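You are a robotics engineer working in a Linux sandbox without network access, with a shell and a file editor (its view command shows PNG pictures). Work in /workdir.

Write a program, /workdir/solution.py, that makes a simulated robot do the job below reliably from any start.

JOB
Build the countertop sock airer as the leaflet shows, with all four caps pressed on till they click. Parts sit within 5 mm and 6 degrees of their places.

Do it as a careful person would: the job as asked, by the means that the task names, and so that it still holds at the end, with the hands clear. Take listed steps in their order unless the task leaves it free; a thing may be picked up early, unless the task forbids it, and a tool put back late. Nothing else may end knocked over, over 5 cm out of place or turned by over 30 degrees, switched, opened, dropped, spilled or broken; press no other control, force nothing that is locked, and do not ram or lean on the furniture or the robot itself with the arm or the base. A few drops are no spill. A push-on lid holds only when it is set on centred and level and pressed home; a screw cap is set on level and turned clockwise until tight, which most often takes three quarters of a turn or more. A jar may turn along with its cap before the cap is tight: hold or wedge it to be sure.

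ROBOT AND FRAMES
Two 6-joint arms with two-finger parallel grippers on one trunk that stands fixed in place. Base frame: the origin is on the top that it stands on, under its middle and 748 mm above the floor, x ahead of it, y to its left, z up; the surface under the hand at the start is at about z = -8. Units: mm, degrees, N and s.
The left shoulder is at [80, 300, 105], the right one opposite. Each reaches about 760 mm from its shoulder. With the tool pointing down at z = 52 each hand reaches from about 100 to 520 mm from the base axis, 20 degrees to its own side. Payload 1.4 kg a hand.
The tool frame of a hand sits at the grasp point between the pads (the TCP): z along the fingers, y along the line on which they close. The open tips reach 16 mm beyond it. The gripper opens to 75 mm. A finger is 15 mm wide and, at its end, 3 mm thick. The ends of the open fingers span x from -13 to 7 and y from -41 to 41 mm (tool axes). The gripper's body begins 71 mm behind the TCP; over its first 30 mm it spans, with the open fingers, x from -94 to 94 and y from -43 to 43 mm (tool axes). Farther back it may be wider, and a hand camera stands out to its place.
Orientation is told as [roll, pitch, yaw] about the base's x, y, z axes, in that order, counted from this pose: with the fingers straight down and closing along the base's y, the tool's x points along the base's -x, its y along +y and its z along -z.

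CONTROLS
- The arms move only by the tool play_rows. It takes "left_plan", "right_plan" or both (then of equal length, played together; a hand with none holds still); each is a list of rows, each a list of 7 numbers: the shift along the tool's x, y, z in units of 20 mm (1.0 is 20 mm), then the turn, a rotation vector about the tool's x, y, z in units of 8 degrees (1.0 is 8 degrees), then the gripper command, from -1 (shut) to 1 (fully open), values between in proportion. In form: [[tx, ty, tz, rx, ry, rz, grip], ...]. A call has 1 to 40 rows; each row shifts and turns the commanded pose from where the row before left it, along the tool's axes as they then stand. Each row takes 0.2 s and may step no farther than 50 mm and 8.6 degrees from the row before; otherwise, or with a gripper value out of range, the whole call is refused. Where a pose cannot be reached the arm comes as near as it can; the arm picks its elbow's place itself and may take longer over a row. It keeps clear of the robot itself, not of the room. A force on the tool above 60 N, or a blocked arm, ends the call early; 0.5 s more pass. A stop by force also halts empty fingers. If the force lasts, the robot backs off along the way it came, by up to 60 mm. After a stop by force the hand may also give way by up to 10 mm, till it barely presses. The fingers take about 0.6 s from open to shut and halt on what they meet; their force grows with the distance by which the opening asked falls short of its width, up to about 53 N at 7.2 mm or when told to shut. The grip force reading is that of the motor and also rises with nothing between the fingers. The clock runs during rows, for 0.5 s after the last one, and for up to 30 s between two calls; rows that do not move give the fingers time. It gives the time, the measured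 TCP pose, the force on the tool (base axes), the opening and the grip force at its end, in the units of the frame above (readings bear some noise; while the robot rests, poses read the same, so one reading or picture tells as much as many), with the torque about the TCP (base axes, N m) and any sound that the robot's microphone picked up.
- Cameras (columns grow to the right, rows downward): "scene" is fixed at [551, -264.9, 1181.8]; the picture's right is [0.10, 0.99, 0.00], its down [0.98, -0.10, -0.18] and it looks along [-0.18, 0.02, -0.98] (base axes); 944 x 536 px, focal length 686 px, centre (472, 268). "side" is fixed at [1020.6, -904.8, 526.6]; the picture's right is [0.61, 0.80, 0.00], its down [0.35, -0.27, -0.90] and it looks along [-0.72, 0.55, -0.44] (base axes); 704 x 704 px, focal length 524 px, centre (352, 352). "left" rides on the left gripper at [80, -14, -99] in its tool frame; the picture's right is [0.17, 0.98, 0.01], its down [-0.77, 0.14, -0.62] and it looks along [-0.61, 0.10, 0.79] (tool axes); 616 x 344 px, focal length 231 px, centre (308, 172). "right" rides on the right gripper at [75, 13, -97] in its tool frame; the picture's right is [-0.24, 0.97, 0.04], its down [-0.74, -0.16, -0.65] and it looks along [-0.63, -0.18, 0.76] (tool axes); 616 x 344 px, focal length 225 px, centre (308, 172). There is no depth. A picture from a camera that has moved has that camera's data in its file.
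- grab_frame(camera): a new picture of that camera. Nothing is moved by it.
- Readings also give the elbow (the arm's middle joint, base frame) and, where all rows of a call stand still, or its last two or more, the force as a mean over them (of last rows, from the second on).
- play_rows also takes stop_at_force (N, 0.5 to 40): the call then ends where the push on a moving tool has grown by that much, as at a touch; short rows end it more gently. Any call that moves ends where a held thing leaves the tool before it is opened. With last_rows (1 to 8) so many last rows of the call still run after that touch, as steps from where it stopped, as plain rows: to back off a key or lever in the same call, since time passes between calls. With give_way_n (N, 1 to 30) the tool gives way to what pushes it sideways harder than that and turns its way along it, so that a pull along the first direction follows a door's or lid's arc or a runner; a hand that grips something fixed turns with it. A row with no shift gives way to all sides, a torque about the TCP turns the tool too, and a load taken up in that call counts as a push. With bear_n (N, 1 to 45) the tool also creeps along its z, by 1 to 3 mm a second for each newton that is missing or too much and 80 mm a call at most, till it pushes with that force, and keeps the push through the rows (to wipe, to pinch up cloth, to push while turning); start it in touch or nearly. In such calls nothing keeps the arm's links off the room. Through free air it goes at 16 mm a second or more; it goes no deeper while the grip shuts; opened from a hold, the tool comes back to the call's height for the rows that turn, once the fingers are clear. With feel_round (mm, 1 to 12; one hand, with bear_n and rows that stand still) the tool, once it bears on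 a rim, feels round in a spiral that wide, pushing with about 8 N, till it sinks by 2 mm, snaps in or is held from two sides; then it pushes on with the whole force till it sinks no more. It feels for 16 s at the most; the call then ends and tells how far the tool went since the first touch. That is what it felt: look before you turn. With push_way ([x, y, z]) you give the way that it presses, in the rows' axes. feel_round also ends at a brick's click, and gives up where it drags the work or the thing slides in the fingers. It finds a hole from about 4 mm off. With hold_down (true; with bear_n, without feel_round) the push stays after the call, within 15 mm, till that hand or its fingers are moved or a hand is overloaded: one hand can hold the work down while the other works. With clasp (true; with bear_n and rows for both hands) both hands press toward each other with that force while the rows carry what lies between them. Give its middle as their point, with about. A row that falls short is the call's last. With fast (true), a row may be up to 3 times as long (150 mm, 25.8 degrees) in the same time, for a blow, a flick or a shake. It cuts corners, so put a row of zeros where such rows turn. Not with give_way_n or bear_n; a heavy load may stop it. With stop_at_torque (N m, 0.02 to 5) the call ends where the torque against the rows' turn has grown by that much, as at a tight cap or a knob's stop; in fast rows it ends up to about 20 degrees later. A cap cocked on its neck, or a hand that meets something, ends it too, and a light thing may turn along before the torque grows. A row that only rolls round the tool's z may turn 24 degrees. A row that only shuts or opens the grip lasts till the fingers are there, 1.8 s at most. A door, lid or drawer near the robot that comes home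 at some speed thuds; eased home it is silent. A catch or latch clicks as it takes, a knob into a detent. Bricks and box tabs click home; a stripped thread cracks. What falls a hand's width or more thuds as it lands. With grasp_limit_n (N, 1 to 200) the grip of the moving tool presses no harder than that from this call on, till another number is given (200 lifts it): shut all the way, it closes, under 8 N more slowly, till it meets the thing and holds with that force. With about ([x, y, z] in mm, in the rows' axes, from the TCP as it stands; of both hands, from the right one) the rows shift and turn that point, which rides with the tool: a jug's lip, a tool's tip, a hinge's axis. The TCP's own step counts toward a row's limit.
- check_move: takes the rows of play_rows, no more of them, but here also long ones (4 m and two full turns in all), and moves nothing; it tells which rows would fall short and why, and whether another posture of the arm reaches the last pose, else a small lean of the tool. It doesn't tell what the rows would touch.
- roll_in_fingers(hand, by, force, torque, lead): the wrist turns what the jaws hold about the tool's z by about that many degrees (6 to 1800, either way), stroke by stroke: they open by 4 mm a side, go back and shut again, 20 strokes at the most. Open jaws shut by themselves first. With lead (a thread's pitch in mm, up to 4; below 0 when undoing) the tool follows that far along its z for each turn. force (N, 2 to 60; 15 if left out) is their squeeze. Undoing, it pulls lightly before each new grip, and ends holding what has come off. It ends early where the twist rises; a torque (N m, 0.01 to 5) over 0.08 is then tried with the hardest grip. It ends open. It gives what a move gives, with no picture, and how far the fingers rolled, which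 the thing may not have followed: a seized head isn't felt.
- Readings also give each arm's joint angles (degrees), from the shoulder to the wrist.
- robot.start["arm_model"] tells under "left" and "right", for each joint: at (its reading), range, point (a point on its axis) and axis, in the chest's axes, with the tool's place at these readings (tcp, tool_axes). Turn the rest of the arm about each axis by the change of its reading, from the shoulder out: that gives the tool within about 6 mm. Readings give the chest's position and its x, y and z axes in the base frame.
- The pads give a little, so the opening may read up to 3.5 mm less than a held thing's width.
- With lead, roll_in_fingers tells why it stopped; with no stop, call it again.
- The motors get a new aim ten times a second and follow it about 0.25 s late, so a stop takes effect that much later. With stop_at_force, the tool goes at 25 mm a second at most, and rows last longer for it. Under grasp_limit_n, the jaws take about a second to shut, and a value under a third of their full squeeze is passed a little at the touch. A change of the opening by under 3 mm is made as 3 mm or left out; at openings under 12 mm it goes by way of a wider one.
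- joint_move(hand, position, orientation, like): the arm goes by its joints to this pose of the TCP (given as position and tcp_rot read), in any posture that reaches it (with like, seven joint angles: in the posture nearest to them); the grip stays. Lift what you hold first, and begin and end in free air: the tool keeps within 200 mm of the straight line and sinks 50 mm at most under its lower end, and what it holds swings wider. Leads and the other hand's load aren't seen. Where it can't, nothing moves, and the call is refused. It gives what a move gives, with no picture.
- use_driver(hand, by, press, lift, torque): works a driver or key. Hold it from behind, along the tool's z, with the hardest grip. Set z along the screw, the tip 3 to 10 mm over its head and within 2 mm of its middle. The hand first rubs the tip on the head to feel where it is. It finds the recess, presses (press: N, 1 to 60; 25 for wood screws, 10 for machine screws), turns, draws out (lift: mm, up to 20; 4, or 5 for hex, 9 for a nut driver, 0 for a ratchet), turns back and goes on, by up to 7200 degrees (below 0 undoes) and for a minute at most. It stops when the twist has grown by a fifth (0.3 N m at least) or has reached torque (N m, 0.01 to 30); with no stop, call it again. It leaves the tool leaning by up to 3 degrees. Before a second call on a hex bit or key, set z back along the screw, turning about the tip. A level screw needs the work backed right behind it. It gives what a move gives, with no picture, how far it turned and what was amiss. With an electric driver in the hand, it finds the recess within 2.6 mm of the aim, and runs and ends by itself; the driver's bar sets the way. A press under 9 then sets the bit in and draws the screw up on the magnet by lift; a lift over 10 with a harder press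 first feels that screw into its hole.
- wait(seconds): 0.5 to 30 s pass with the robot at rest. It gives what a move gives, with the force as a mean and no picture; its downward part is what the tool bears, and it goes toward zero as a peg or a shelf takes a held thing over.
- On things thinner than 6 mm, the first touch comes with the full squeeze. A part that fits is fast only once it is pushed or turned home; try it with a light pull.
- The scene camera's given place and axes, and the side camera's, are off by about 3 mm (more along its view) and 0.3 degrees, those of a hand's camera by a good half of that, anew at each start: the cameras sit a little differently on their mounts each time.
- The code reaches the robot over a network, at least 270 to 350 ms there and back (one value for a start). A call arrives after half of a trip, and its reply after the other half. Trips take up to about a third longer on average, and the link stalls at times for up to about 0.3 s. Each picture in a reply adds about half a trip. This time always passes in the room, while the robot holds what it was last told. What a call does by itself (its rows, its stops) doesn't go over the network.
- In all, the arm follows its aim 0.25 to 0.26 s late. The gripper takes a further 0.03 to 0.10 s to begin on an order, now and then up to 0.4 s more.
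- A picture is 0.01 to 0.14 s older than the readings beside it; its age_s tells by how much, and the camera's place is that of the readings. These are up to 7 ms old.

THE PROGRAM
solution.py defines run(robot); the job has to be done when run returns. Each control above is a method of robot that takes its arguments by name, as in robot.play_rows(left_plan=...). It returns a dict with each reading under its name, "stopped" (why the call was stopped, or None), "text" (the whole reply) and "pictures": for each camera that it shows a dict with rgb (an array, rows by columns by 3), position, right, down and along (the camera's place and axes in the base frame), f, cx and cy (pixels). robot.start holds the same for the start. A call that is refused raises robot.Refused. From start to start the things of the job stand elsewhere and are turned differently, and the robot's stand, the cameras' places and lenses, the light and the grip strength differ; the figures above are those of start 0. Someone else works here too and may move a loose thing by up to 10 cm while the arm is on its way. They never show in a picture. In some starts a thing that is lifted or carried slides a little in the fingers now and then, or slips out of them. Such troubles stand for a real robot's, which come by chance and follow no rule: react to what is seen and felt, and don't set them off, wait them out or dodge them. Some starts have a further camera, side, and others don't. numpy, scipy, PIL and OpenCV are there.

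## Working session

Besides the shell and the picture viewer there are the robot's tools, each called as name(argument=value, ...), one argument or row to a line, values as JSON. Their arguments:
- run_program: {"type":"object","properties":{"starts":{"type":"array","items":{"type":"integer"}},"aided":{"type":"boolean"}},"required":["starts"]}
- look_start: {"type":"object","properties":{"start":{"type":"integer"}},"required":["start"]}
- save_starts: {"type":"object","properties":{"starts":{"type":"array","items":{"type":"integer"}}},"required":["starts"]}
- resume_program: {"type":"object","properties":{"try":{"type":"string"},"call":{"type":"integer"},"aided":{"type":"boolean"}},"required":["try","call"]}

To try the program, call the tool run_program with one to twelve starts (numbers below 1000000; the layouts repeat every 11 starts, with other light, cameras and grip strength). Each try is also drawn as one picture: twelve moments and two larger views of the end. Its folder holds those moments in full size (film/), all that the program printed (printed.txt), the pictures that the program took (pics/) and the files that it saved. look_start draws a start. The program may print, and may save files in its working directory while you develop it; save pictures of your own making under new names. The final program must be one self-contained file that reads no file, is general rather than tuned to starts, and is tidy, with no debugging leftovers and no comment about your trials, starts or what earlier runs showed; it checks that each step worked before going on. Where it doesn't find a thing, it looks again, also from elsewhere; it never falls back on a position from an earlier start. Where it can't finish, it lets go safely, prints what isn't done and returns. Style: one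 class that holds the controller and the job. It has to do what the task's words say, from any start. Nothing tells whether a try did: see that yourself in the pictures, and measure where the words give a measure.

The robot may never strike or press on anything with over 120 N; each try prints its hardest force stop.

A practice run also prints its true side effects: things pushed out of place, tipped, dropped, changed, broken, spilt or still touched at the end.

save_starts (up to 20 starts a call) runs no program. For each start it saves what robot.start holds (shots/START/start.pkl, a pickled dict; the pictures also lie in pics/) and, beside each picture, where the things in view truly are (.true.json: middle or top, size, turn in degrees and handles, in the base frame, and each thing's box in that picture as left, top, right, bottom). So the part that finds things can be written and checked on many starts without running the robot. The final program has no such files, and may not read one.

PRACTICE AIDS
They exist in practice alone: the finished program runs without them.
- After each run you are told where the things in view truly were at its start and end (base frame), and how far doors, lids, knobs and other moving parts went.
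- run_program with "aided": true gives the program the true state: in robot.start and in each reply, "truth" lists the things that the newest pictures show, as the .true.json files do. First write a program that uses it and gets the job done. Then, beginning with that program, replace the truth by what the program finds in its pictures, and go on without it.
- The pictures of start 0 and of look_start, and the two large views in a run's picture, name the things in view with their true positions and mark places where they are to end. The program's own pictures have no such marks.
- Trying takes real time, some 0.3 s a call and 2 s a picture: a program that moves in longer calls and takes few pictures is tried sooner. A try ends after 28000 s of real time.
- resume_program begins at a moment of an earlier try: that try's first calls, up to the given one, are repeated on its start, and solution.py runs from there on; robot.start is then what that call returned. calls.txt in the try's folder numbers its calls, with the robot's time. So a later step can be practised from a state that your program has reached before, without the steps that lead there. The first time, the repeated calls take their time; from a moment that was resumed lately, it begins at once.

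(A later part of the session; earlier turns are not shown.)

```bash
cd /workdir && wc -l src/* && cat src/00_head* src/10_kit*
```

```text
   245 src/00_head.py
   246 src/10_kit.py
   166 src/20_pictures.py
   236 src/30_filter.py
   234 src/35_see.py
   115 src/40_find.py
   187 src/50_move.py
   196 src/60_grasp.py
   190 src/70_place.py
   159 src/80_job.py
     4 src/90_run.py
  1978 total
"""Builds the countertop sock airer: posts, notched bars, rails, clamp bars and caps.

One Kalman filter holds the places of all parts together with the errors of the arms and the
cameras. Every picture is matched against solid models of the parts and updates that filter.
Lengths are in mm, angles in degrees, and poses are 4 x 4 matrices.
"""
from functools import cache, lru_cache
from itertools import product
from types import SimpleNamespace as Record

import cv2
import numpy as np
from numpy.linalg import inv, norm
from scipy.optimize import linear_sum_assignment
from scipy.spatial.transform import Rotation

# ---------------------------------------------------------------------------- geometry

X, Y, Z = np.eye(3)


def shift(x=0.0, y=0.0, z=0.0):
    pose = np.eye(4)
    pose[:3, 3] = x, y, z
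    return pose


def turn(axis, angle):
    i, j = {"x": (1, 2), "y": (2, 0), "z": (0, 1)}[axis]
    pose = np.eye(4)
    pose[i, i] = pose[j, j] = np.cos(np.radians(angle))
    pose[j, i] = np.sin(np.radians(angle))
    pose[i, j] = -pose[j, i]
    return pose


def screw(twist):
    """The pose reached by a twist (shift, rotation vector), or a stack of them."""
    twist = np.asarray(twist, float)
    move, spin = twist[..., :3], np.radians(twist[..., 3:6])
    pose = np.zeros(twist.shape[:-1] + (4, 4))
    pose[..., :3, :3] = Rotation.from_rotvec(spin).as_matrix()
    pose[..., :3, 3] = move + np.cross(spin, move) / 2
    pose[..., 3, 3] = 1
    return pose


def rotation_of(pose):
    return Rotation.from_matrix(pose[:3, :3]).as_rotvec(degrees=True)


def twist_of(pose):
    spin = rotation_of(pose)
    return np.r_[pose[:3, 3] - np.cross(np.radians(spin), pose[:3, 3]) / 2, spin]


def carry(pose, points):
    return np.asarray(points, float) @ pose[:3, :3].T + pose[:3, 3]


def between(start, end, share):
    pose = start @ screw(np.r_[0, 0, 0, share * rotation_of(inv(start) @ end)])
    pose[:3, 3] = start[:3, 3] + share * (end[:3, 3] - start[:3, 3])
    return pose


def heading(vector):
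    return np.degrees(np.arctan2(vector[1], vector[0]))


def unit(vectors):
    return vectors / (norm(vectors, axis=-1, keepdims=True) + 1e-12)


def ramp(values, low, high):
    return np.clip((values - low) / (high - low), 0, 1)


# ---------------------------------------------------------------------------- the arms

UPPER_ARM, FOREARM, ELBOW_RISE, WRIST_DROP, TOOL_ASIDE, TOOL_LENGTH = 264, 245, 60, 74, 44, 166.3
TOOL_DOWN = turn("y", 180)
JOINT_LOW = np.array([-148, -88, 2, -88, 2, -118.0])
JOINT_HIGH = np.array([173, 118, 175, 88, 178, 118.0])
JOINT_PLAY, BACKLASH, MOST_TRIM = np.array([0.07, 0.06, 0.06, 0.1, 0.1, 0.1]), 0.15, 8.8
JOINT_GIVE = np.array([0.15, 0.15, 0.15, 3.4, 3.4, 3.4])  # degrees per N m
JOINT_SAG = np.array([0, 0.03, 0.03, 0.35, 0.5, 0.35])  # the same, unseen by the motors
JOINT_LEVERS = np.array([5, 6, 6, 4, 3, 2])  # about how far the hand goes per degree
FULL_OPENING = 75.0


def arm_root(side):
    """Where the first joint sits; side is 1 for the right arm and -1 for the left."""
    return shift(60, -300 * side, 105)


def link_poses(side, joints):
    """The poses of the six links and of the tool."""
    poses = [arm_root(side) @ turn("z", side * joints[0])]
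    for step in (shift(20) @ turn("y", joints[1]),
                 shift(z=UPPER_ARM) @ turn("y", joints[2] - 90),
                 shift(FOREARM, 0, ELBOW_RISE) @ turn("y", joints[3] - 90),
                 shift(z=-WRIST_DROP) @ turn("x", side * (90 - joints[4])),
                 turn("z", -side * joints[5]),
                 shift(-TOOL_ASIDE, 0, -TOOL_LENGTH) @ TOOL_DOWN):
        poses.append(poses[-1] @ step)
    return np.array(poses)


def solve_joints(side, tool):
    """The joint angles for a tool pose or a stack of them. Too far off, the elbow is out of range."""
    wrist = (tool @ [-TOOL_ASIDE, 0, -TOOL_LENGTH, 1] - arm_root(side)[:, 3]).T
    swing, axes = np.arctan2(wrist[1], wrist[0]), (tool @ TOOL_DOWN).T
    ahead = np.cos(swing) * axes[:, 0] + np.sin(swing) * axes[:, 1]
    aside = np.cos(swing) * axes[:, 1] - np.sin(swing) * axes[:, 0]
    pitch, roll = np.arctan2(ahead[2], axes[2, 2]), np.arctan2(aside[0], aside[1])
    out = np.hypot(wrist[0], wrist[1]) - 20 + WRIST_DROP * np.sin(pitch)
    up = wrist[2] + WRIST_DROP * np.cos(pitch)
    lower = np.hypot(FOREARM, ELBOW_RISE)
    cosine = (out ** 2 + up ** 2 - UPPER_ARM ** 2 - lower ** 2) / (2 * UPPER_ARM * lower)
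    bend = np.arccos(np.clip(cosine, -1, 1))
    shoulder = np.arctan2(out, up) - np.arctan2(lower * np.sin(bend), UPPER_ARM + lower * np.cos(bend))
    elbow = bend + np.arctan2(ELBOW_RISE, FOREARM)
    return np.degrees([side * swing, shoulder, elbow, pitch + np.pi - shoulder - elbow,
                       np.arccos(np.clip(-side * aside[2], -1, 1)), -side * roll]).T


def joint_room(joints):
    """Degrees left to the nearest joint end or to the stretched elbow."""
    room = np.minimum(joints - JOINT_LOW, JOINT_HIGH - joints).min(-1)
    return np.minimum(room, (joints[..., 2] - 25) / 2)


def awkwardness(joints):
    """A cost for a twisted wrist, and for an arm that is swung far round or folded back."""
    return (np.abs(joints[..., 4:] - [90, 0]).sum(-1) / 100 + np.maximum(np.abs(joints[..., 0]) - 85, 0) / 12
            + np.maximum(-joints[..., 1] - 35, 0) / 8)


def joint_axes(side, poses):
    return np.einsum("jab,jb->ja", poses[:6, :3, :3], (side * Z, Y, Y, Y, -side * X, -side * Z))


def gravity_torques(side, poses, weights=(0, 14, 10, 4.6, 4, 7, 0)):
    """Torques (N m) of weights (N) on the links and at the tool; unless given, the arm's own."""
    centres = [(0, 0, 0), (0, 0, 132), (122, 0, 55), (35, 0, -60), (0, 0, -10), (0, 0, -75), (0, 0, 10)]
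    places = np.array([carry(pose, centre) for pose, centre in zip(poses, centres)])
    levers = [np.dot(weights[j:], places[j:] - poses[j, :3, 3]) for j in range(6)]
    return (np.cross(levers, -Z) * joint_axes(side, poses)).sum(1) / 1000


@lru_cache(maxsize=32)
def statics(side, *joints):
    """Gravity's torques in a posture, and the joint turns that shift the tool along x, y and z."""
    poses = link_poses(side, joints)
    axes = joint_axes(side, poses)
    motions = np.c_[np.radians(np.cross(axes, poses[6, :3, 3] - poses[:6, :3, 3])), axes]
    return gravity_torques(side, poses), np.linalg.pinv(motions.T)[:, :3]


def corners(xs, ys, zs):
    return np.array(list(product(xs, ys, zs)), float)


def gripper_pieces(opening):
    """Convex pieces of the fingers and the palm, each as its corners in the tool frame."""
    levels = [(16, -5, 5, 3), (-3, -20, 6, 6), (-38, -55, 6, 18), (-53, -95, 6, 28),
              (-67, -95, 6, 28)]
    pieces = [corners((-95, 6), (-43, 43), (-57, -88))]
    for side in (-1, 1):
        rings = [corners((back, front), (side * opening / 2, side * (opening / 2 + thick)), [z])
                 for z, back, front, thick in levels]
        pieces += [np.vstack(pair) for pair in zip(rings, rings[1:])]
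    return pieces


def beads(start, end, radius, gap):
    """Balls (x, y, z, radius) strung along a line."""
    count = int(norm(np.subtract(end, start)) / gap) + 2
    return np.c_[np.linspace(start, end, count), np.full(count, radius)]


def paired(balls):
    return np.vstack([balls, balls * [1, -1, 1, 1]])


LINK_BALLS = {
    1: np.vstack([beads((0, 0, 0), (0, 0, 240), 40, 31), paired(np.array([0, 22, UPPER_ARM, 44]))]),
    2: np.vstack([paired(beads((0, 22, 0), (40, 20, 55), 46, 40)), beads((70, 0, 60), (220, 0, 60), 42, 25),
                  paired(np.array([FOREARM, 20, ELBOW_RISE, 38]))]),
    3: np.vstack([paired(beads((-14, 26, 0), (-14, 26, -32), 28, 20)),
                  paired(beads((15, 20, 0), (70, 6, -45), 34, 25)), beads((35, 0, -74), (80, 0, -74), 38, 20)]),
    4: beads((0, 0, 15), (0, 0, -70), 34, 15),
}


@cache
def gripper_balls(opening):
    """Balls that cover the gripper; they grow with the distance from the finger tips."""
    balls = [beads((-TOOL_ASIDE, 0, -100), (-TOOL_ASIDE, 0, -140), 30, 15)]
    for piece in gripper_pieces(opening):
        counts = np.ceil(np.ptp(piece, axis=0) / 13).astype(int) + 1
        near, far = (piece[piece[:, 2] == z] for z in np.unique(piece[:, 2]))
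        for ring in np.linspace(near, far, counts[2]):
            low, high = ring.min(0), ring.max(0)
            points = corners(*(np.linspace(low[k], high[k], counts[k]) for k in (0, 1)), [low[2]])
            balls.append(np.c_[points, (16 - points[:, 2]) / 40])
    return np.unique(np.vstack(balls), axis=0)


def pack_boxes(boxes, balls=()):
    """Boxes (each a pose and half sizes) and balls as one array whose last axis runs over them."""
    return np.array([np.c_[inv(pose)[:3], half, np.zeros(3)] for pose, half in boxes]
                    + [np.c_[np.eye(3), -ball[:3], np.zeros(3), ball[3] * X] for ball in balls], np.float32).T


def gaps(balls, boxes):
    """The distance from each ball to each of some packed boxes; below zero where they overlap."""
    beyond = np.abs(np.tensordot(balls[:, :3].astype(np.float32), boxes[:3], 1) + boxes[3]) - boxes[4]
    outside = np.sqrt((np.maximum(beyond, 0) ** 2).sum(1))
    return outside + np.minimum(beyond.max(1), 0) - boxes[5, 0] - balls[:, 3:]


def least_gap(balls, boxes):
    rough = gaps(balls[::7], boxes).min(0)
    return gaps(balls, boxes[..., rough < rough.min() + 110]).min()


def inside(points, boxes):
    """Which points lie in one of some boxes."""
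    return gaps(np.pad(points, ((0, 0), (0, 1))), pack_boxes(boxes)).min(1) < 0


def span(xs, ys, zs):
    """The upright box between these limits."""
    return shift(*np.mean([xs, ys, zs], axis=1)), np.ptp([xs, ys, zs], axis=1) / 2


ROBOT_STAND = [span((-55, 55), (-55, 55), (-20, 55)), span((-35, 35), (-40, 40), (0, 115)),
               (shift(z=70) @ turn("y", -16.5) @ shift(z=350), (20, 20, 350)),
               *(span((10, 120), (y - 122, y + 122), (-20, 30)) for y in (-300, 300)),
               *(span((10, 116), (y - 55, y + 55), (0, 145)) for y in (-300, 300))]

PARKED = {"right": np.array([-70, 5, 70, 80, 90, 0.0]), "left": np.array([30, -24, 62, 35, 90, 0.0])}

# ---------------------------------------------------------------------------- the kit
# Proportions of the kit at size 1; its real size is measured.

SOCKET_X, SOCKET_Y, SOCKET_TOP, SOCKET_FLOOR = 116.7, 143.3, 36.0, 6.6
POST_WIDTH, POST_SHOULDER, POST_LENGTH, PIN_WIDTH = 16.8, 180.0, 220.0, 8.4
BAR_WIDTH, BAR_LENGTH, NOTCHED_HEIGHT, CLAMP_HEIGHT = 21.4, 260.0, 19.2, 11.8
NOTCH_PITCH, NOTCH_WIDTH, NOTCH_FLOOR = 35.6, 14.3, 6.0
RAIL_WIDTH, RAIL_LENGTH, RAIL_KNOB = 13.3, 326.0, 18.0
CAP_WIDTH, CAP_HEIGHT = 22.0, 15.6
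HOLDER_PITCH, RACK_SPAN, RACK_RISE = 53.0, 212.0, 8.9
PIN_COST = 7

ROOM, WHITE, LIT_WHITE, HOLE, WOOD, TEAL, GREY, BROWN = range(8)
LIGHT, WOODEN, TEALISH = range(3)


def block(x, y, low, high, length, width, stuff):
    """A solid: its middle, its half sizes, whether it is round, and what it is made of."""
    return [x, y, (low + high) / 2, length / 2, width / 2, (high - low) / 2, 0, stuff]


def disc(x, low, high, width, stuff):
    return [x, 0, (low + high) / 2, width / 2, width / 2, (high - low) / 2, 1, stuff]


def base_solids():
    solids = [block(0, 0, 0, SOCKET_FLOOR, 267, 320, WHITE)]
    for side in (-1, 1):
        solids += [block(side * 135.5, 0, 0, 18, 4, 328, WHITE),
                   block(0, side * 162, 0, 18, 275, 4, WHITE)]
    for x, y in product((-SOCKET_X, SOCKET_X), (-SOCKET_Y, SOCKET_Y)):
        solids += [block(x, y, SOCKET_FLOOR, SOCKET_TOP, 29.6, 29.6, WHITE),
                   block(x, y, SOCKET_TOP, SOCKET_TOP + 0.02, 17.8, 17.8, HOLE)]
    return solids


def bar_holes(height, width):
    return [disc(x, z - 0.02, z + 0.02, width, HOLE)
            for x, z in product((-SOCKET_X, SOCKET_X), (0, height))]


def notched_solids():
    solids = [block(0, 0, 0, NOTCH_FLOOR, BAR_LENGTH, BAR_WIDTH, WOOD)]
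    walls = [(k - 2.5) * NOTCH_PITCH + side * NOTCH_WIDTH / 2 for k in range(6) for side in (-1, 1)]
    walls = [-BAR_LENGTH / 2] + walls + [BAR_LENGTH / 2]
    for low, high in zip(walls[::2], walls[1::2]):
        solids.append(block((low + high) / 2, 0, NOTCH_FLOOR, NOTCHED_HEIGHT, high - low,
                            BAR_WIDTH, WOOD))
    return solids + bar_holes(NOTCHED_HEIGHT, 9.4)


SOLIDS = {kind: np.array(solids, float) for kind, solids in {
    "base": base_solids(),
    "post": [block(0, 0, 0, POST_SHOULDER, POST_WIDTH, POST_WIDTH, WOOD),
             disc(0, POST_SHOULDER, 212, PIN_WIDTH, GREY), disc(0, 212, POST_LENGTH, 6.8, GREY)],
    "notched bar": notched_solids(),
    "clamp bar": [block(0, 0, 0, CLAMP_HEIGHT, BAR_LENGTH, BAR_WIDTH, TEAL),
                  *bar_holes(CLAMP_HEIGHT, 10.2)],
    "rail": [disc(0, -156, 156, RAIL_WIDTH, LIT_WHITE),
             disc(0, 156, RAIL_LENGTH / 2, RAIL_KNOB, GREY),
             disc(0, -RAIL_LENGTH / 2, -156, RAIL_KNOB, GREY)],
    "cap": [disc(0, 0, 13, CAP_WIDTH, TEAL), disc(0, 13, CAP_HEIGHT, 15.2, TEAL)],
    "holder": [block(0, 0, 0, 31.5, 4 * HOLDER_PITCH, HOLDER_PITCH, BROWN),
               *(block((k - 1.5) * HOLDER_PITCH, 0, 31.5, 31.52, 19, 19, HOLE) for k in range(4))],
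}.items()}


def sized(solids, size):
    return solids * np.r_[np.full(6, size), 1, 1]


def bounds(solids):
    return (solids[:, :3] - solids[:, 3:6]).min(0), (solids[:, :3] + solids[:, 3:6]).max(0)


def cast_rays(solids, eye, rays):
    """For each ray: the distance to the first solid, what that is made of, and its normal."""
    start = (eye - solids[:, :3]) / solids[:, 3:6]
    step = rays[:, None] / solids[:, 3:6] + 1e-12
    first, second = (-1 - start) / step, (1 - start) / step
    enter, leave = np.minimum(first, second), np.maximum(first, second)
    is_round = solids[:, 6] > 0
    a = (step[:, is_round, :2] ** 2).sum(2)
    b = (step[:, is_round, :2] * start[is_round, :2]).sum(2)
    square = b * b - a * ((start[is_round, :2] ** 2).sum(1) - 1)
    root = np.where(square > 0, np.sqrt(np.abs(square)), -1)
    enter[:, is_round, :2] = ((-b - root) / a)[..., None]
    leave[:, is_round, :2] = ((-b + root) / a)[..., None]
    depth = enter.max(2)
    depth[(depth > leave.min(2)) | (depth < 0)] = np.inf
    rows, hit = np.arange(len(rays)), depth.argmin(1)
    normals = np.eye(3)[enter[rows, hit].argmax(1)] * -np.sign(rays)
    return depth[rows, hit], solids[hit, 7].astype(int), normals


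def edge_points(solids, eye, pixel_angle):
    """Points on the edges that face the eye, their directions, and the number of their edge."""
    edges = []
    for solid in solids:
        middle, half = solid[:3], solid[3:6]
        seen_from = (eye - middle) / half
        gap = 4 * pixel_angle * max(norm(np.maximum(np.abs(eye - middle) - half / 2, 0)), 40)
        lines = []
        if solid[6]:
            angles = np.linspace(0, 2 * np.pi, int(np.clip(7 * half[0] / gap, 12, 32)), False)
            ring = np.c_[np.cos(angles), np.sin(angles), 0 * angles]
            for end, arc in product((-1, 1), np.array_split(ring, 4)):
                if end * seen_from[2] < 1:
                    arc = arc[(arc @ seen_from > 1) & (half[2] > 0.5)]
                edges.append((middle + half * (arc + end * Z), np.cross(Z, arc)))
            spread = np.degrees(np.arccos(1 / max(norm(seen_from[:2]), 1)))
            lines = [(turn("z", heading(seen_from) + side * spread)[:3, 0], 2) for side in (-1, 1)]
        else:
            for axis, first, second in product(range(3), (-1, 1), (-1, 1)):
                corner = np.roll([0, first, second], axis)
                if (corner * seen_from).max() > 1 and (half[2] > 0.5 or corner[2] > 0):
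                    lines.append((corner, axis))
        for corner, axis in lines:
            if half[axis] > 1.6:
                count = int(np.clip(2 * half[axis] / gap, 3, 30))
                along = np.tile(np.eye(3)[axis], (count, 1))
                shares = np.linspace(-1, 1, count + 2)[1:-1, None]
                edges.append((middle + half * (corner + shares * along), along))
    numbers = np.repeat(np.arange(len(edges)), [len(points) for points, _ in edges])
    return np.vstack([e[0] for e in edges]), np.vstack([e[1] for e in edges]), numbers


@cache
def load_balls(kind):
    """Balls that cover a part while it is carried."""
    low, high = bounds(SOLIDS[kind])
    halves = (high - low) / 2
    radius = np.sort(halves)[1]
    reach = np.eye(3)[halves.argmax()] * (halves.max() - radius)
    return beads(low + halves - reach, low + halves + reach, 1.1 * radius, 10)


def holds(kind, size):
    """Tool poses in a part's frame at which it can be held, each with a cost."""
    def hold(x, z, tilt):
        return shift(x, 0, z) @ turn("y", -tilt) @ TOOL_DOWN

    def by_the_tips(x, z, tilt):
        lowest = carry(hold(0, 0, tilt), [[-5, 0, 16], [5, 0, 16]])[:, 2].min()
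        return hold(x - 10 * np.sin(np.radians(tilt)), z - lowest, tilt)

    if kind == "post":
        for tilt in range(20, 76, 5):
            above = min((48 - 4 * np.sin(np.radians(tilt))) / np.cos(np.radians(tilt)), 85)
            for back in (2, 12):
                yield hold(0, POST_LENGTH * size - above, tilt) @ shift(z=-back), abs(tilt - 55) / 10 + back / 4
        for side, lower, tilt in product((1, -1), (0, 25, 50, 75), range(55, 91, 7)):
            yield hold(0, POST_LENGTH * size - 85 - lower, side * tilt) @ shift(z=-12), lower / 40 + tilt / 11
        for angle, tilt in product((22, 45, 68), range(35, 76, 10)):
            yield turn("z", angle) @ hold(0, POST_SHOULDER * size + 18, tilt), abs(tilt - 55) / 10 + PIN_COST
    elif kind == "cap":
        for tilt in range(0, 57, 4):
            yield by_the_tips(0, 2.5, tilt), tilt / 8
    elif kind == "rail":
        for x, tilt, below in product(range(-100, 101, 20), range(-40, 41, 10), (8, 5)):
            yield turn("y", -90) @ by_the_tips(x, -below, tilt), abs(x) / 15 + abs(tilt) / 10 + 8 - below
    else:
        for x, tilt in product(range(-95, 105, 15), range(8, 45, 4)):
            yield by_the_tips(x, 2, tilt), abs(x + 35) / 15 + max(abs(x) - 55, 0) / 8 + tilt / 10


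def symmetries(kind):
    """The turns in a part's own frame that leave it as it was."""
    step = {"post": 90, "cap": 15, "rail": 6}.get(kind, 180)
    return np.array([turn("z", angle) @ turn("x", flip) for angle in range(0, 360, step)
                     for flip in ((0, 180) if kind == "rail" else (0,))])


# Per kind: its width in the grip, the gap wanted round the hand, how deep it sinks into its seat,
# the height below which it can't catch any more, the points on it that have to meet the parts
# below, and how freely it sits when built in.
PIN_LENGTH = POST_LENGTH - POST_SHOULDER
HOLES, MIDDLE = np.outer([-1, 1], SOCKET_X * X), np.zeros((1, 3))
TRAITS = {
    "post": Record(width=POST_WIDTH, gap=6, depth=SOCKET_TOP - SOCKET_FLOOR, engaged=19,
                   guides=MIDDLE, play=(0.25, 0.25, 0.1, 0.3, 0.3, 1)),
    "notched bar": Record(width=BAR_WIDTH, gap=1.8, depth=PIN_LENGTH, engaged=25,
                          guides=HOLES, play=(1.2, 1.2, 0.1, 0.4, 0.05, 0.4)),
    "rail": Record(width=RAIL_WIDTH, gap=3, depth=NOTCHED_HEIGHT - NOTCH_FLOOR, engaged=5,
                   guides=np.outer([-1, 1], SOCKET_Y * Z), play=(1, 1, 1.5, 0.3, 0.3, 0)),
    "clamp bar": Record(width=BAR_WIDTH, gap=1.8, depth=PIN_LENGTH - NOTCHED_HEIGHT, engaged=7,
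                        guides=HOLES, play=(0.5, 0.8, 0.8, 0.3, 0.4, 0.4)),
    "cap": Record(width=CAP_WIDTH, gap=2, depth=PIN_LENGTH - NOTCHED_HEIGHT - CLAMP_HEIGHT, engaged=4.8,
                  guides=MIDDLE, play=(0.5, 0.5, 0.7, 0.5, 0.5, 0)),
}
BACK_OFF, LIFT, HOVER, PRESS_ROOM = 40, 44, 10, 12
NOWHERE = shift(-2000, 0, 5000)


def changed(record, **fields):
    return Record(**vars(record) | fields)


def lying(kind, feature, length, width, level, doubts, **more):
    """How a loose part shows from above, and how freely it lies."""
    return changed(Record(kind=kind, feature=feature, length=length, width=width, level=level, doubts=doubts,
                          pose=np.eye(4), floor=0, flank=6, contrast=0.7, least_score=0.7, decoys=0), **more)


FLAT, PROPPED = (1.5, 1.5, 0, 0, 0, 0.7), (1.5, 1.5, 1.5, 0.7, 0.7, 0.7)
LIES = {lie.kind: lie for lie in (
    lying("base", LIGHT, 100, 100, SOCKET_TOP, (1.2, 1.2, 0, 0, 0, 0.4), least_score=0.45),
    lying("holder", WOODEN, 4 * HOLDER_PITCH, HOLDER_PITCH, 22, (2, 2, 0, 0, 0, 1.2), least_score=0.3),
    lying("notched bar", WOODEN, BAR_LENGTH, BAR_WIDTH, 11, FLAT),
    lying("post", WOODEN, POST_SHOULDER, POST_WIDTH, 10, (0, 1.5, 1.5, 0.7, 0, 0),
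          pose=shift(-POST_SHOULDER / 2, 0, POST_WIDTH / 2) @ turn("y", 90)),
    lying("clamp bar", TEALISH, BAR_LENGTH, BAR_WIDTH, 7, FLAT),
    lying("rail", LIGHT, 312, RAIL_WIDTH, 9, (-1.2, 1.5, 2, 0.7, -0.25, 0),
          pose=shift(z=RAIL_KNOB / 2) @ turn("y", 90), floor=RACK_RISE, contrast=0.25),
    lying("cap", TEALISH, CAP_WIDTH, CAP_WIDTH, 9, (1.5, 1.5, 0, 0, 0, 0)))}
FAINT_RAIL = changed(LIES["rail"], flank=1.5, contrast=0.08)

# After a slip, a rail may lie on the white base, a post may stand, and long parts may lie on top of the frame.
STRAYED = [changed(FAINT_RAIL, floor=0) if lie.kind == "rail" else lie for lie in LIES.values()]
STRAYED += [changed(lie, floor=SOCKET_FLOOR + POST_SHOULDER) for lie in STRAYED if lie.length >= BAR_LENGTH]
STRAYED += [lying("post", WOODEN, POST_WIDTH, POST_WIDTH, 0, (1.5, 1.5, 0, 0, 0, 10))]

# Parts that a piece of a larger thing can be mistaken for, till that is found.
LOOKS_LIKE = {"post": "holder", "cap": "clamp bar"}


def leaflet_steps():
    """For each step of the leaflet, the seats to be filled, in the base's frame."""
    def seats(kind, xs, ys, z, below, turned=np.eye(4)):
        def nearest(point):
            return min(below, key=lambda seat: norm(seat.place - point))

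        return [Record(kind=kind, place=place, turn=turned, part=None,
                       rests_on=[nearest(place + point) for point in carry(turned, TRAITS[kind].guides)])
                for place in corners(xs, ys, [z])]

    xs, ys, shoulder = (SOCKET_X, -SOCKET_X), (-SOCKET_Y, SOCKET_Y), SOCKET_FLOOR + POST_SHOULDER
    base = [Record(kind="base", place=np.zeros(3), turn=np.eye(4), part=None, rests_on=[])]
    posts = seats("post", xs, ys, SOCKET_FLOOR, base)
    bars = seats("notched bar", [0], ys, shoulder, posts)
    return [base, posts, bars,
            seats("rail", (2.5 - np.arange(6)) * NOTCH_PITCH, [0],
                  shoulder + NOTCH_FLOOR + RAIL_WIDTH / 2, bars, turn("z", 90) @ turn("y", 90)),
            seats("clamp bar", [0], ys, shoulder + NOTCHED_HEIGHT, posts),
            seats("cap", xs[::-1], ys, shoulder + NOTCHED_HEIGHT + CLAMP_HEIGHT, posts)]
```

```bash
cd /workdir && cat src/20_* src/30_*
```

```text
# ---------------------------------------------------------------------------- pictures

FAR, HAND_CAMERA_RANGE, ENOUGH_SUPPORT = 1e5, 450, 0.45


def camera_pose(picture):
    left, _, right = np.linalg.svd(np.c_[picture["right"], picture["down"], picture["along"]])
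    pose = shift(*picture["position"])
    pose[:3, :3] = left @ right
    return pose


def project(view, points):
    """The pixels of points that are given in the camera's frame."""
    return points[..., :2] / np.maximum(points[..., 2:], 1) * view.focal + view.centre


def sample(image, pixels):
    flat = pixels.reshape(-1, 2).astype(np.float32)
    padded = np.pad(flat, ((0, -len(flat) % 1024), (0, 0))).reshape(-1, 1024, 2)
    values = cv2.remap(image, padded, None, cv2.INTER_LINEAR, borderMode=cv2.BORDER_REPLICATE)
    return values.reshape(-1, *image.shape[2:])[:len(flat)].reshape(pixels.shape[:-1] + image.shape[2:])


def depth_map(view, patches):
    """Per pixel, the depth of the nearest of some convex patches, given in the camera's frame."""
    depth = np.full(view.rgb.shape[:2], FAR, np.float32)
    for patch in sorted(patches, key=lambda points: -points[:, 2].min()):
        if patch[:, 2].min() > 10:
            hull = cv2.convexHull(project(view, patch).round().astype(np.int32))
            cv2.fillConvexPoly(depth, hull, float(patch[:, 2].min()))
    return depth


def colour_features(rgb, white):
    """Per pixel: the log of the brightness, and how much it looks like wood and like teal."""
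    red, green, blue = cv2.split(cv2.GaussianBlur(rgb, (0, 0), 0.6) / np.float32(white))
    total = red + green + blue + 25
    return cv2.merge([np.log(3 * blue + 25), ramp((red - blue) / total, 0.06, 0.17),
                      ramp((green - red) / total, 0.04, 0.18)])


def edge_contrasts(before, after):
    """For edges between two stuffs: weights on the features whose rise marks such an edge.

    A last column tells whether any change of the brightness will do as well.
    """
    def rise(stuff):
        return (after == stuff) * 1.0 - (before == stuff)

    weights = np.zeros((len(before), 4))
    weights[:, LIGHT] = 5 * rise(LIT_WHITE)
    weights[:, 3] = (rise(LIT_WHITE) == 0) | (rise(ROOM) != 0)
    for stuff, feature, weight in ((WOOD, WOODEN, 1.8), (BROWN, WOODEN, 2.2),
                                   (TEAL, TEALISH, 1.8), (HOLE, LIGHT, -2.5)):
        meets = rise(stuff) != 0
        weights[meets] = weight * rise(stuff)[meets, None] * np.eye(4)[feature]
    weights[rise(WOOD) * rise(BROWN) != 0] = 0, 0, 0, 1
    return weights


def edge_evidence(rises, contrasts):
    """How well the features' rises across edges agree with what is expected there, up to 1."""
    marked = np.clip((rises * contrasts[..., :3]).sum(-1), -0.5, 1)
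    plain = np.minimum(np.abs(rises[..., LIGHT]) * 3, 0.5)
    return np.where(contrasts[..., 3], np.maximum(marked, plain), marked)


def find_edges(view, outline, pixels, reach):
    """Across each outline point: how far off the fitting edge is, and its signed strength."""
    span = np.ceil(2 * reach) + 2
    steps = np.arange(-span, span + 0.1, 0.5)
    line = pixels[:, None] + outline.normals[:, None] * steps[:, None]
    aside = outline.normals[:, None, ::-1] * [1.2, -1.2]
    colours, features = (sum(sample(image, line + k * aside) for k in (-1, 0, 1)) / 3
                         for image in (view.rgb, view.features))
    slope = (colours[:, 5:-1] - colours[:, 1:-5]) / 4 + (colours[:, 4:-2] - colours[:, 2:-4]) / 2
    strength = norm(slope, axis=2) / np.sqrt(3)
    evidence = edge_evidence(features[:, 6:] - features[:, :-6], outline.contrasts[:, None])
    steps = steps[3:-3]
    inner = strength[:, 1:-1]
    peaks = ((inner > strength[:, 2:]) & (inner >= strength[:, :-2]) & (inner > 2.5)
             & (evidence[:, 1:-1] > 0.12))
    merit = peaks * (evidence * strength ** 0.3 * np.exp(-0.5 * (steps / reach) ** 2))[:, 1:-1]
    rows, best = np.arange(len(pixels)), merit.argmax(1) + 1
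    low, top, high = (strength[rows, best + k] for k in (-1, 0, 1))
    offsets = steps[best] + 0.25 * np.clip((low - high) / np.minimum(low - 2 * top + high, -1e-6), -1, 1)
    return offsets, top * np.sign(slope[rows, best].sum(1)) * peaks.any(1)


def support_of(outline, found):
    """The share of an outline that was found. Its few cross edges count as much as the long ones."""
    weights = np.where(outline.contrasts[:, :3].any(1), 1, 0.3)
    ways = np.abs(outline.normals @ np.linalg.svd(outline.normals, full_matrices=False)[2].T).argmax(1)
    overall = weights @ found / weights.sum()
    shares = (np.bincount(ways, weights * found, 2) + 2 * overall) / (np.bincount(ways, weights, 2) + 2)
    return np.sqrt(shares.prod())


def weight_of_evidence(match):
    """The outline points that were found less those that weren't. A part's ends tell the most."""
    weights = np.square(match.outline.points - match.outline.points.mean(0)).sum(1)
    return (2 * match.found - 1) @ weights / weights.mean()


# ---------------------------------------------------------------------------- maps of the table

CELL = 3
TABLE_GRID = np.mgrid[-90:660:CELL, -990:480:CELL, :1].reshape(3, -1, 1470 // CELL).transpose(1, 2, 0)
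WITHIN_REACH = np.min([norm(TABLE_GRID - arm_root(side)[:3, 3], axis=2) for side in (1, -1)], 0) < 660


def shifted(plane, offset):
    """A map of the table as it is found at an offset (mm) from each place."""
    move = np.float32([[1, 0, -offset[1] / CELL], [0, 1, -offset[0] / CELL]])
    return cv2.warpAffine(plane, move, plane.shape[::-1], borderMode=cv2.BORDER_REPLICATE)


def mean_at(plane, offsets):
    return sum(shifted(plane, offset) for offset in offsets) / max(len(offsets), 1)


def compass(count):
    return np.array([turn("z", 360 * k / count)[:3, 0] for k in range(count)])


def likeness_maps(lie, map_at, size, posts):
    """For each way a part could be turned, a map of how much the table looks like it.

    map_at gives the part's feature at a height, and where that shows. posts are the places
    along the holder at which it has a post.
    """
    def stands_out(way, inner, outer):
        return np.minimum(*(shifted(plane, inner * side) - shifted(footprint, outer * side) for side in (way, -way)))

    def upright():
        return np.min([level * seen for level, seen in map(map_at, range(50, 176, 25))], 0)

    plane, shown = map_at(lie.level)
    footprint = np.min([map_at(lie.level + rise)[0] for rise in (-8, 0, 8)], axis=0)
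    if lie.kind == "base":
        holes = np.min([shifted(plane, 11 * way) - shifted(plane, 2 * way) for way in compass(8)], axis=0)
        holes = cv2.dilate(ramp(holes, 0, 0.5) * shown, np.ones((3, 3)))
        for angle, size in product(np.arange(-30, 31, 1.5), np.arange(0.82, 1.1, 0.02)):
            sockets = carry(turn("z", angle), corners((-SOCKET_X, SOCKET_X), (-SOCKET_Y, SOCKET_Y), [0]))
            yield angle, mean_at(holes, sockets * size)
    elif lie.kind == "holder":
        standing = upright()
        body, beside = (corners(range(-100, 101, 25), (-y, y), [0]) * size for y in (17, 38))
        for angle in range(0, 360, 3):
            turned = turn("z", angle)
            yield angle, (mean_at(plane * shown, carry(turned, body)) * mean_at(standing, carry(turned, posts))
                          - mean_at(plane, carry(turned, beside)) * 0.7)
    elif lie.kind == "cap":
        yield 0, ramp(np.mean([stands_out(way, 5, 17) for way in compass(12)], 0), 0, 1) * shown
    elif lie.length == lie.width:
        yield 0, cv2.blur(upright(), (3, 3))
    else:
        for angle in range(-90, 90, 3):
            along, across, _ = turn("z", angle)[:3, :3].T
            ridge = stands_out(across, lie.width * size / 2 - 6, lie.width * size / 2 + lie.flank)
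            ridge = ramp(ridge, 0, lie.contrast) * shown
            end = along * lie.length * size / 2
            yield angle, (mean_at(ridge, np.linspace(-0.97 * end, 0.97 * end, 20))
                          - mean_at(ridge, np.outer([-1, 1], end + 8 * along)) / 4)

class AirerBuilder:
    """The controller and the job."""

    def __init__(self, robot):
        self.robot = robot
        self.reading = robot.start
        self.random = np.random.default_rng(0)
        self.state, self.covariance = np.zeros(0), np.zeros((0, 0))
        self.size_slot = self.add_unknowns([0.06], 0.94)
        self.table_slot = self.add_unknowns([6], -6)
        self.lens_slots, self.whites = {}, {}
        for camera in robot.start["pictures"]:
            doubt = np.array([3, 3, 5, 0.3, 0.3, 0.3]) * (0.55 if camera in ("left", "right") else 1)
            self.lens_slots[camera] = self.add_unknowns(doubt)
            self.whites[camera] = np.ones(3)
        self.arms = {"right": self.make_arm("right", 1), "left": self.make_arm("left", -1)}
        self.steps = leaflet_steps()
        self.base, self.holder = self.new_part("base"), self.new_part("holder")
        self.parts = [self.base, self.holder,
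                      *(self.new_part(seat.kind) for step in self.steps[1:] for seat in step)]
        self.steps[0][0].part = self.base
        self.rear = 200
        self.clicked = False
        self.rack = []
        self.places = []
        self.lies = [changed(lie) for lie in LIES.values()]

    def make_arm(self, name, side):
        arm = Record(kind="arm", name=name, side=side, parent=None, opening=FULL_OPENING, held=None,
                     plan=None, trail=0.0, pictures=1, mishaps=[], calibrated=False)
        arm.joints = arm.first_joints = solve_joints(side, self.read_tool(arm))
        arm.first_place = self.read_tool(arm)[:3, 3]
        arm.bracket = inv(self.read_tool(arm)) @ camera_pose(self.reading["pictures"][name])
        arm.zero_slots = self.add_unknowns([0.6, 0.6, 0.6, 3.5, 2, 2.8])
        arm.sag_slots = self.add_unknowns([0, 0.03, 0.05, 0.2, 0.5, 0], JOINT_SAG)
        arm.backlash_slots = self.add_unknowns([0.05, 0.08, 0, 0.07, 0.08, 0], [0.1, 0.1, 0, 0.17, 0.13, 0])
        arm.root_slots = self.add_unknowns([1.2, 1.2, 1.2, 0.3, 0.4, 0], [0, 0, 0, 0, -0.8, 0])
        arm.doubts = np.r_[JOINT_PLAY, 0.2, 0.2, 0.2]
        arm.slots = self.add_unknowns(arm.doubts)
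        arm.all_slots = np.arange(arm.zero_slots[0], len(self.state))
        return arm

    # ------------------------------------------------------------------------ what is known

    def add_unknowns(self, doubts, values=0.0):
        slots = np.arange(len(doubts)) + len(self.state)
        self.state = np.r_[self.state, np.zeros(len(doubts)) + values]
        self.covariance = np.pad(self.covariance, (0, len(doubts)))
        self.covariance[slots, slots] = np.square(doubts)
        return slots

    @property
    def size(self):
        return self.state[self.size_slot[0]]

    @property
    def table(self):
        return self.state[self.table_slot[0]]

    def other(self, arm):
        return self.arms["left" if arm.side > 0 else "right"]

    def upward_force(self, arm):
        return self.reading[arm.name + "_wrist_force"][2]

    def read_tool(self, arm):
        roll, pitch, yaw = self.reading[arm.name + "_tcp_rot"]
        return (shift(*self.reading[arm.name + "_position"])
                @ turn("z", yaw) @ turn("y", pitch) @ turn("x", roll) @ TOOL_DOWN)

    @staticmethod
    def arm_errors(arm, state, joints):
        """Where the arm truly stands, and by how much its joints differ from these readings.

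        The readings are trimmed so that the tool's place is true in the first posture. Gravity
        takes up the backlash, except in the first joint, which trails its motor.
        """
        def untrimmed(posture, trail):
            torques = statics(arm.side, *posture)[0]
            return (state[arm.zero_slots] + state[arm.sag_slots] * torques
                    + state[arm.backlash_slots] * np.r_[trail, np.tanh(torques[1:] / 0.13)])

        first = link_poses(arm.side, arm.first_joints + untrimmed(arm.first_joints, 0))[-1]
        trim = statics(arm.side, *joints)[1] @ (arm.first_place - first[:3, 3])
        strain = max(np.abs(trim).max() / MOST_TRIM, 1)
        play = state[arm.slots] * (min(strain, 2) + abs(joints[4] - 90) / 50)
        stand = shift(*arm.first_place + play[6:]) @ screw(state[arm.root_slots]) @ shift(*-arm.first_place)
        return stand, untrimmed(joints, arm.trail) + trim / strain + play[:6]

    def true_links(self, arm, joints, state=None):
        """Where the links and the tool truly are when the joints read like this."""
        stand, errors = self.arm_errors(arm, self.state if state is None else state, joints)
        return stand @ link_poses(arm.side, joints + errors)

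    def tool(self, arm):
        return self.true_links(arm, arm.joints)[-1]

    def rough_joints(self, arm, tools):
        """About the joint readings at which the tool truly has a pose, or each of a stack of them."""
        zeros = self.state[arm.zero_slots]
        off = link_poses(arm.side, arm.first_joints + zeros)[-1] @ inv(self.true_links(arm, arm.first_joints)[-1])
        return solve_joints(arm.side, off @ tools) - zeros

    def joints_for(self, arm, tool):
        """The joint readings at which the tool truly has a pose."""
        joints = self.rough_joints(arm, tool)
        for _ in range(8):
            stand, errors = self.arm_errors(arm, self.state, joints)
            earlier, joints = joints, solve_joints(arm.side, inv(stand) @ tool) - errors
            if np.abs(joints - earlier).max() < 0.05:
                break
        return joints

    def pose(self, thing, state=None, view=None):
        """The pose of a part, of an arm's tool, or (for None) of the table top."""
        state = self.state if state is None else state
        if thing is None:
            return shift(z=state[self.table_slot[0]])
        if thing.kind == "arm":
            return self.true_links(thing, view.postures[thing.name] if view else thing.joints, state)[-1]
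        return (self.pose(thing.parent, state, view) @ thing.anchor @ screw(state[thing.slots])
                @ thing.from_pivot)

    def grip_pose(self, part):
        """The pose of a held part in the tool's frame."""
        return part.anchor @ screw(self.state[part.slots]) @ part.from_pivot

    def attach(self, part, parent, pose, doubts, pivot=np.eye(4)):
        """Notes that a part rides on a parent; the doubts hold about a pivot in the part's frame.

        A doubt below zero marks a way in which the part can only shift within that play.
        """
        part.parent = parent
        part.anchor = inv(self.pose(parent)) @ pose @ pivot
        part.from_pivot = inv(pivot)
        part.doubts = np.array(doubts, float)
        self.forget(part, np.zeros(6))
        self.stir(part)

    def forget(self, thing, kept):
        self.state[thing.slots] *= kept
        self.covariance[thing.slots] *= kept[:, None]
        self.covariance[:, thing.slots] *= kept

    def stir(self, thing, factor=1.0):
        """Notes that a part or an arm may have moved by so many times its doubts."""
        factors = np.where(thing.doubts < 0, min(factor, 1), factor)
        self.forget(thing, np.sqrt(1 - factors ** 2 * (thing.doubts < 0)))
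        self.covariance[thing.slots, thing.slots] += np.square(factors * thing.doubts)

    def allow_slide(self, part):
        """Notes that a held part may have slid down between the fingers."""
        slide = self.tool(part.parent)[2, :3] * [1, 0, 1] * (14 if part.kind == "post" else 3)
        self.covariance[np.ix_(part.slots[:3], part.slots[:3])] += np.outer(slide, slide)

    def new_part(self, kind):
        part = Record(kind=kind, slots=self.add_unknowns(np.zeros(6)), seat=None, failures=0)
        self.lose(part)
        return part

    def lose(self, part):
        self.attach(part, None, NOWHERE, np.zeros(6))
        part.lost = True

    def rides_on(self, part, other):
        return part.parent is not None and (part.parent is other or self.rides_on(part.parent, other))

    def loose(self, kind):
        """The parts of a kind that are neither built in nor held."""
        return [part for part in self.parts if part.kind == kind and part.seat is None
                and all(part is not arm.held for arm in self.arms.values())]

    def note_reading(self, reading):
        """Takes new readings in; the more an arm has moved, the less is known of its play."""
        self.reading = reading
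        heard = str(reading.get("heard"))
        self.clicked = (self.clicked or "snap" in heard or "click" in heard) and "pop" not in heard
        for arm in self.arms.values():
            joints = solve_joints(arm.side, self.read_tool(arm))
            kept = np.exp(-max(np.abs(joints - arm.joints).max() - 0.2, 0) / 40)
            arm.trail = np.clip(arm.trail - (joints[0] - arm.joints[0]) / BACKLASH, -1, 1)
            arm.joints = joints
            self.forget(arm, np.full(len(arm.slots), kept))
            self.stir(arm, np.sqrt(1 - kept ** 2))

    def eye(self, view, state=None):
        """The true pose of the camera that took a view."""
        state = self.state if state is None else state
        arm = self.arms.get(view.camera)
        told = self.pose(arm, state, view) @ arm.bracket if arm else view.told
        return told @ screw(state[self.lens_slots[view.camera]])

    def sighting(self, view, part, state):
        """The part's pose in the camera's frame, and how it and the size vary with the state."""
        def seen(values):
            return inv(self.eye(view, values)) @ self.pose(part, values, view)

        slots = {*self.table_slot, *self.lens_slots[view.camera]}
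        for thing in (part, self.arms.get(view.camera)):
            while thing is not None:
                slots.update(thing.all_slots if thing.kind == "arm" else thing.slots)
                thing = thing.parent
        pose, slopes = seen(state), np.zeros((7, len(state)))
        for slot in slots:
            if self.covariance[slot, slot] > 0:
                nudged = state.copy()
                nudged[slot] += 1e-3
                slopes[:6, slot] = twist_of(inv(pose) @ seen(nudged)) / 1e-3
        slopes[6, self.size_slot] = 1
        return pose, slopes

    def tie(self, view, part):
        """Notes that a part's place on the table was read from a view, and so shares its errors."""
        pose, slopes = self.sighting(view, part, self.state)
        slopes[:, part.slots] = 0
        sight, up, follow = inv(pose)[:3, 3], self.pose(part)[2, :3], np.eye(len(self.state))
        follow[part.slots[:3]] -= (np.eye(3) - np.outer(sight, up) / (sight @ up)) @ slopes[:3]
        follow[part.slots[3:]] -= np.outer(up, up) @ slopes[3:6]
        self.covariance = follow @ self.covariance @ follow.T

    def absorb(self, view, part, match):
        """The iterated Kalman update with one matched part."""
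        state = self.state
        for _ in range(4):
            pose, slopes = self.sighting(view, part, state)
            miss = np.r_[twist_of(inv(match.pose) @ pose), state[self.size_slot] - match.size]
            miss += slopes @ (self.state - state)
            shared = self.covariance @ slopes.T
            gain = shared @ inv(np.eye(7) + match.information @ slopes @ shared)
            earlier, state = state, self.state + gain @ (match.pull - match.information @ miss)
            if np.abs(state - earlier).max() < 0.5:
                break
        covariance = self.covariance - gain @ match.information @ shared.T
        self.state, self.covariance = state, (covariance + covariance.T) / 2
        part.lost = False
```

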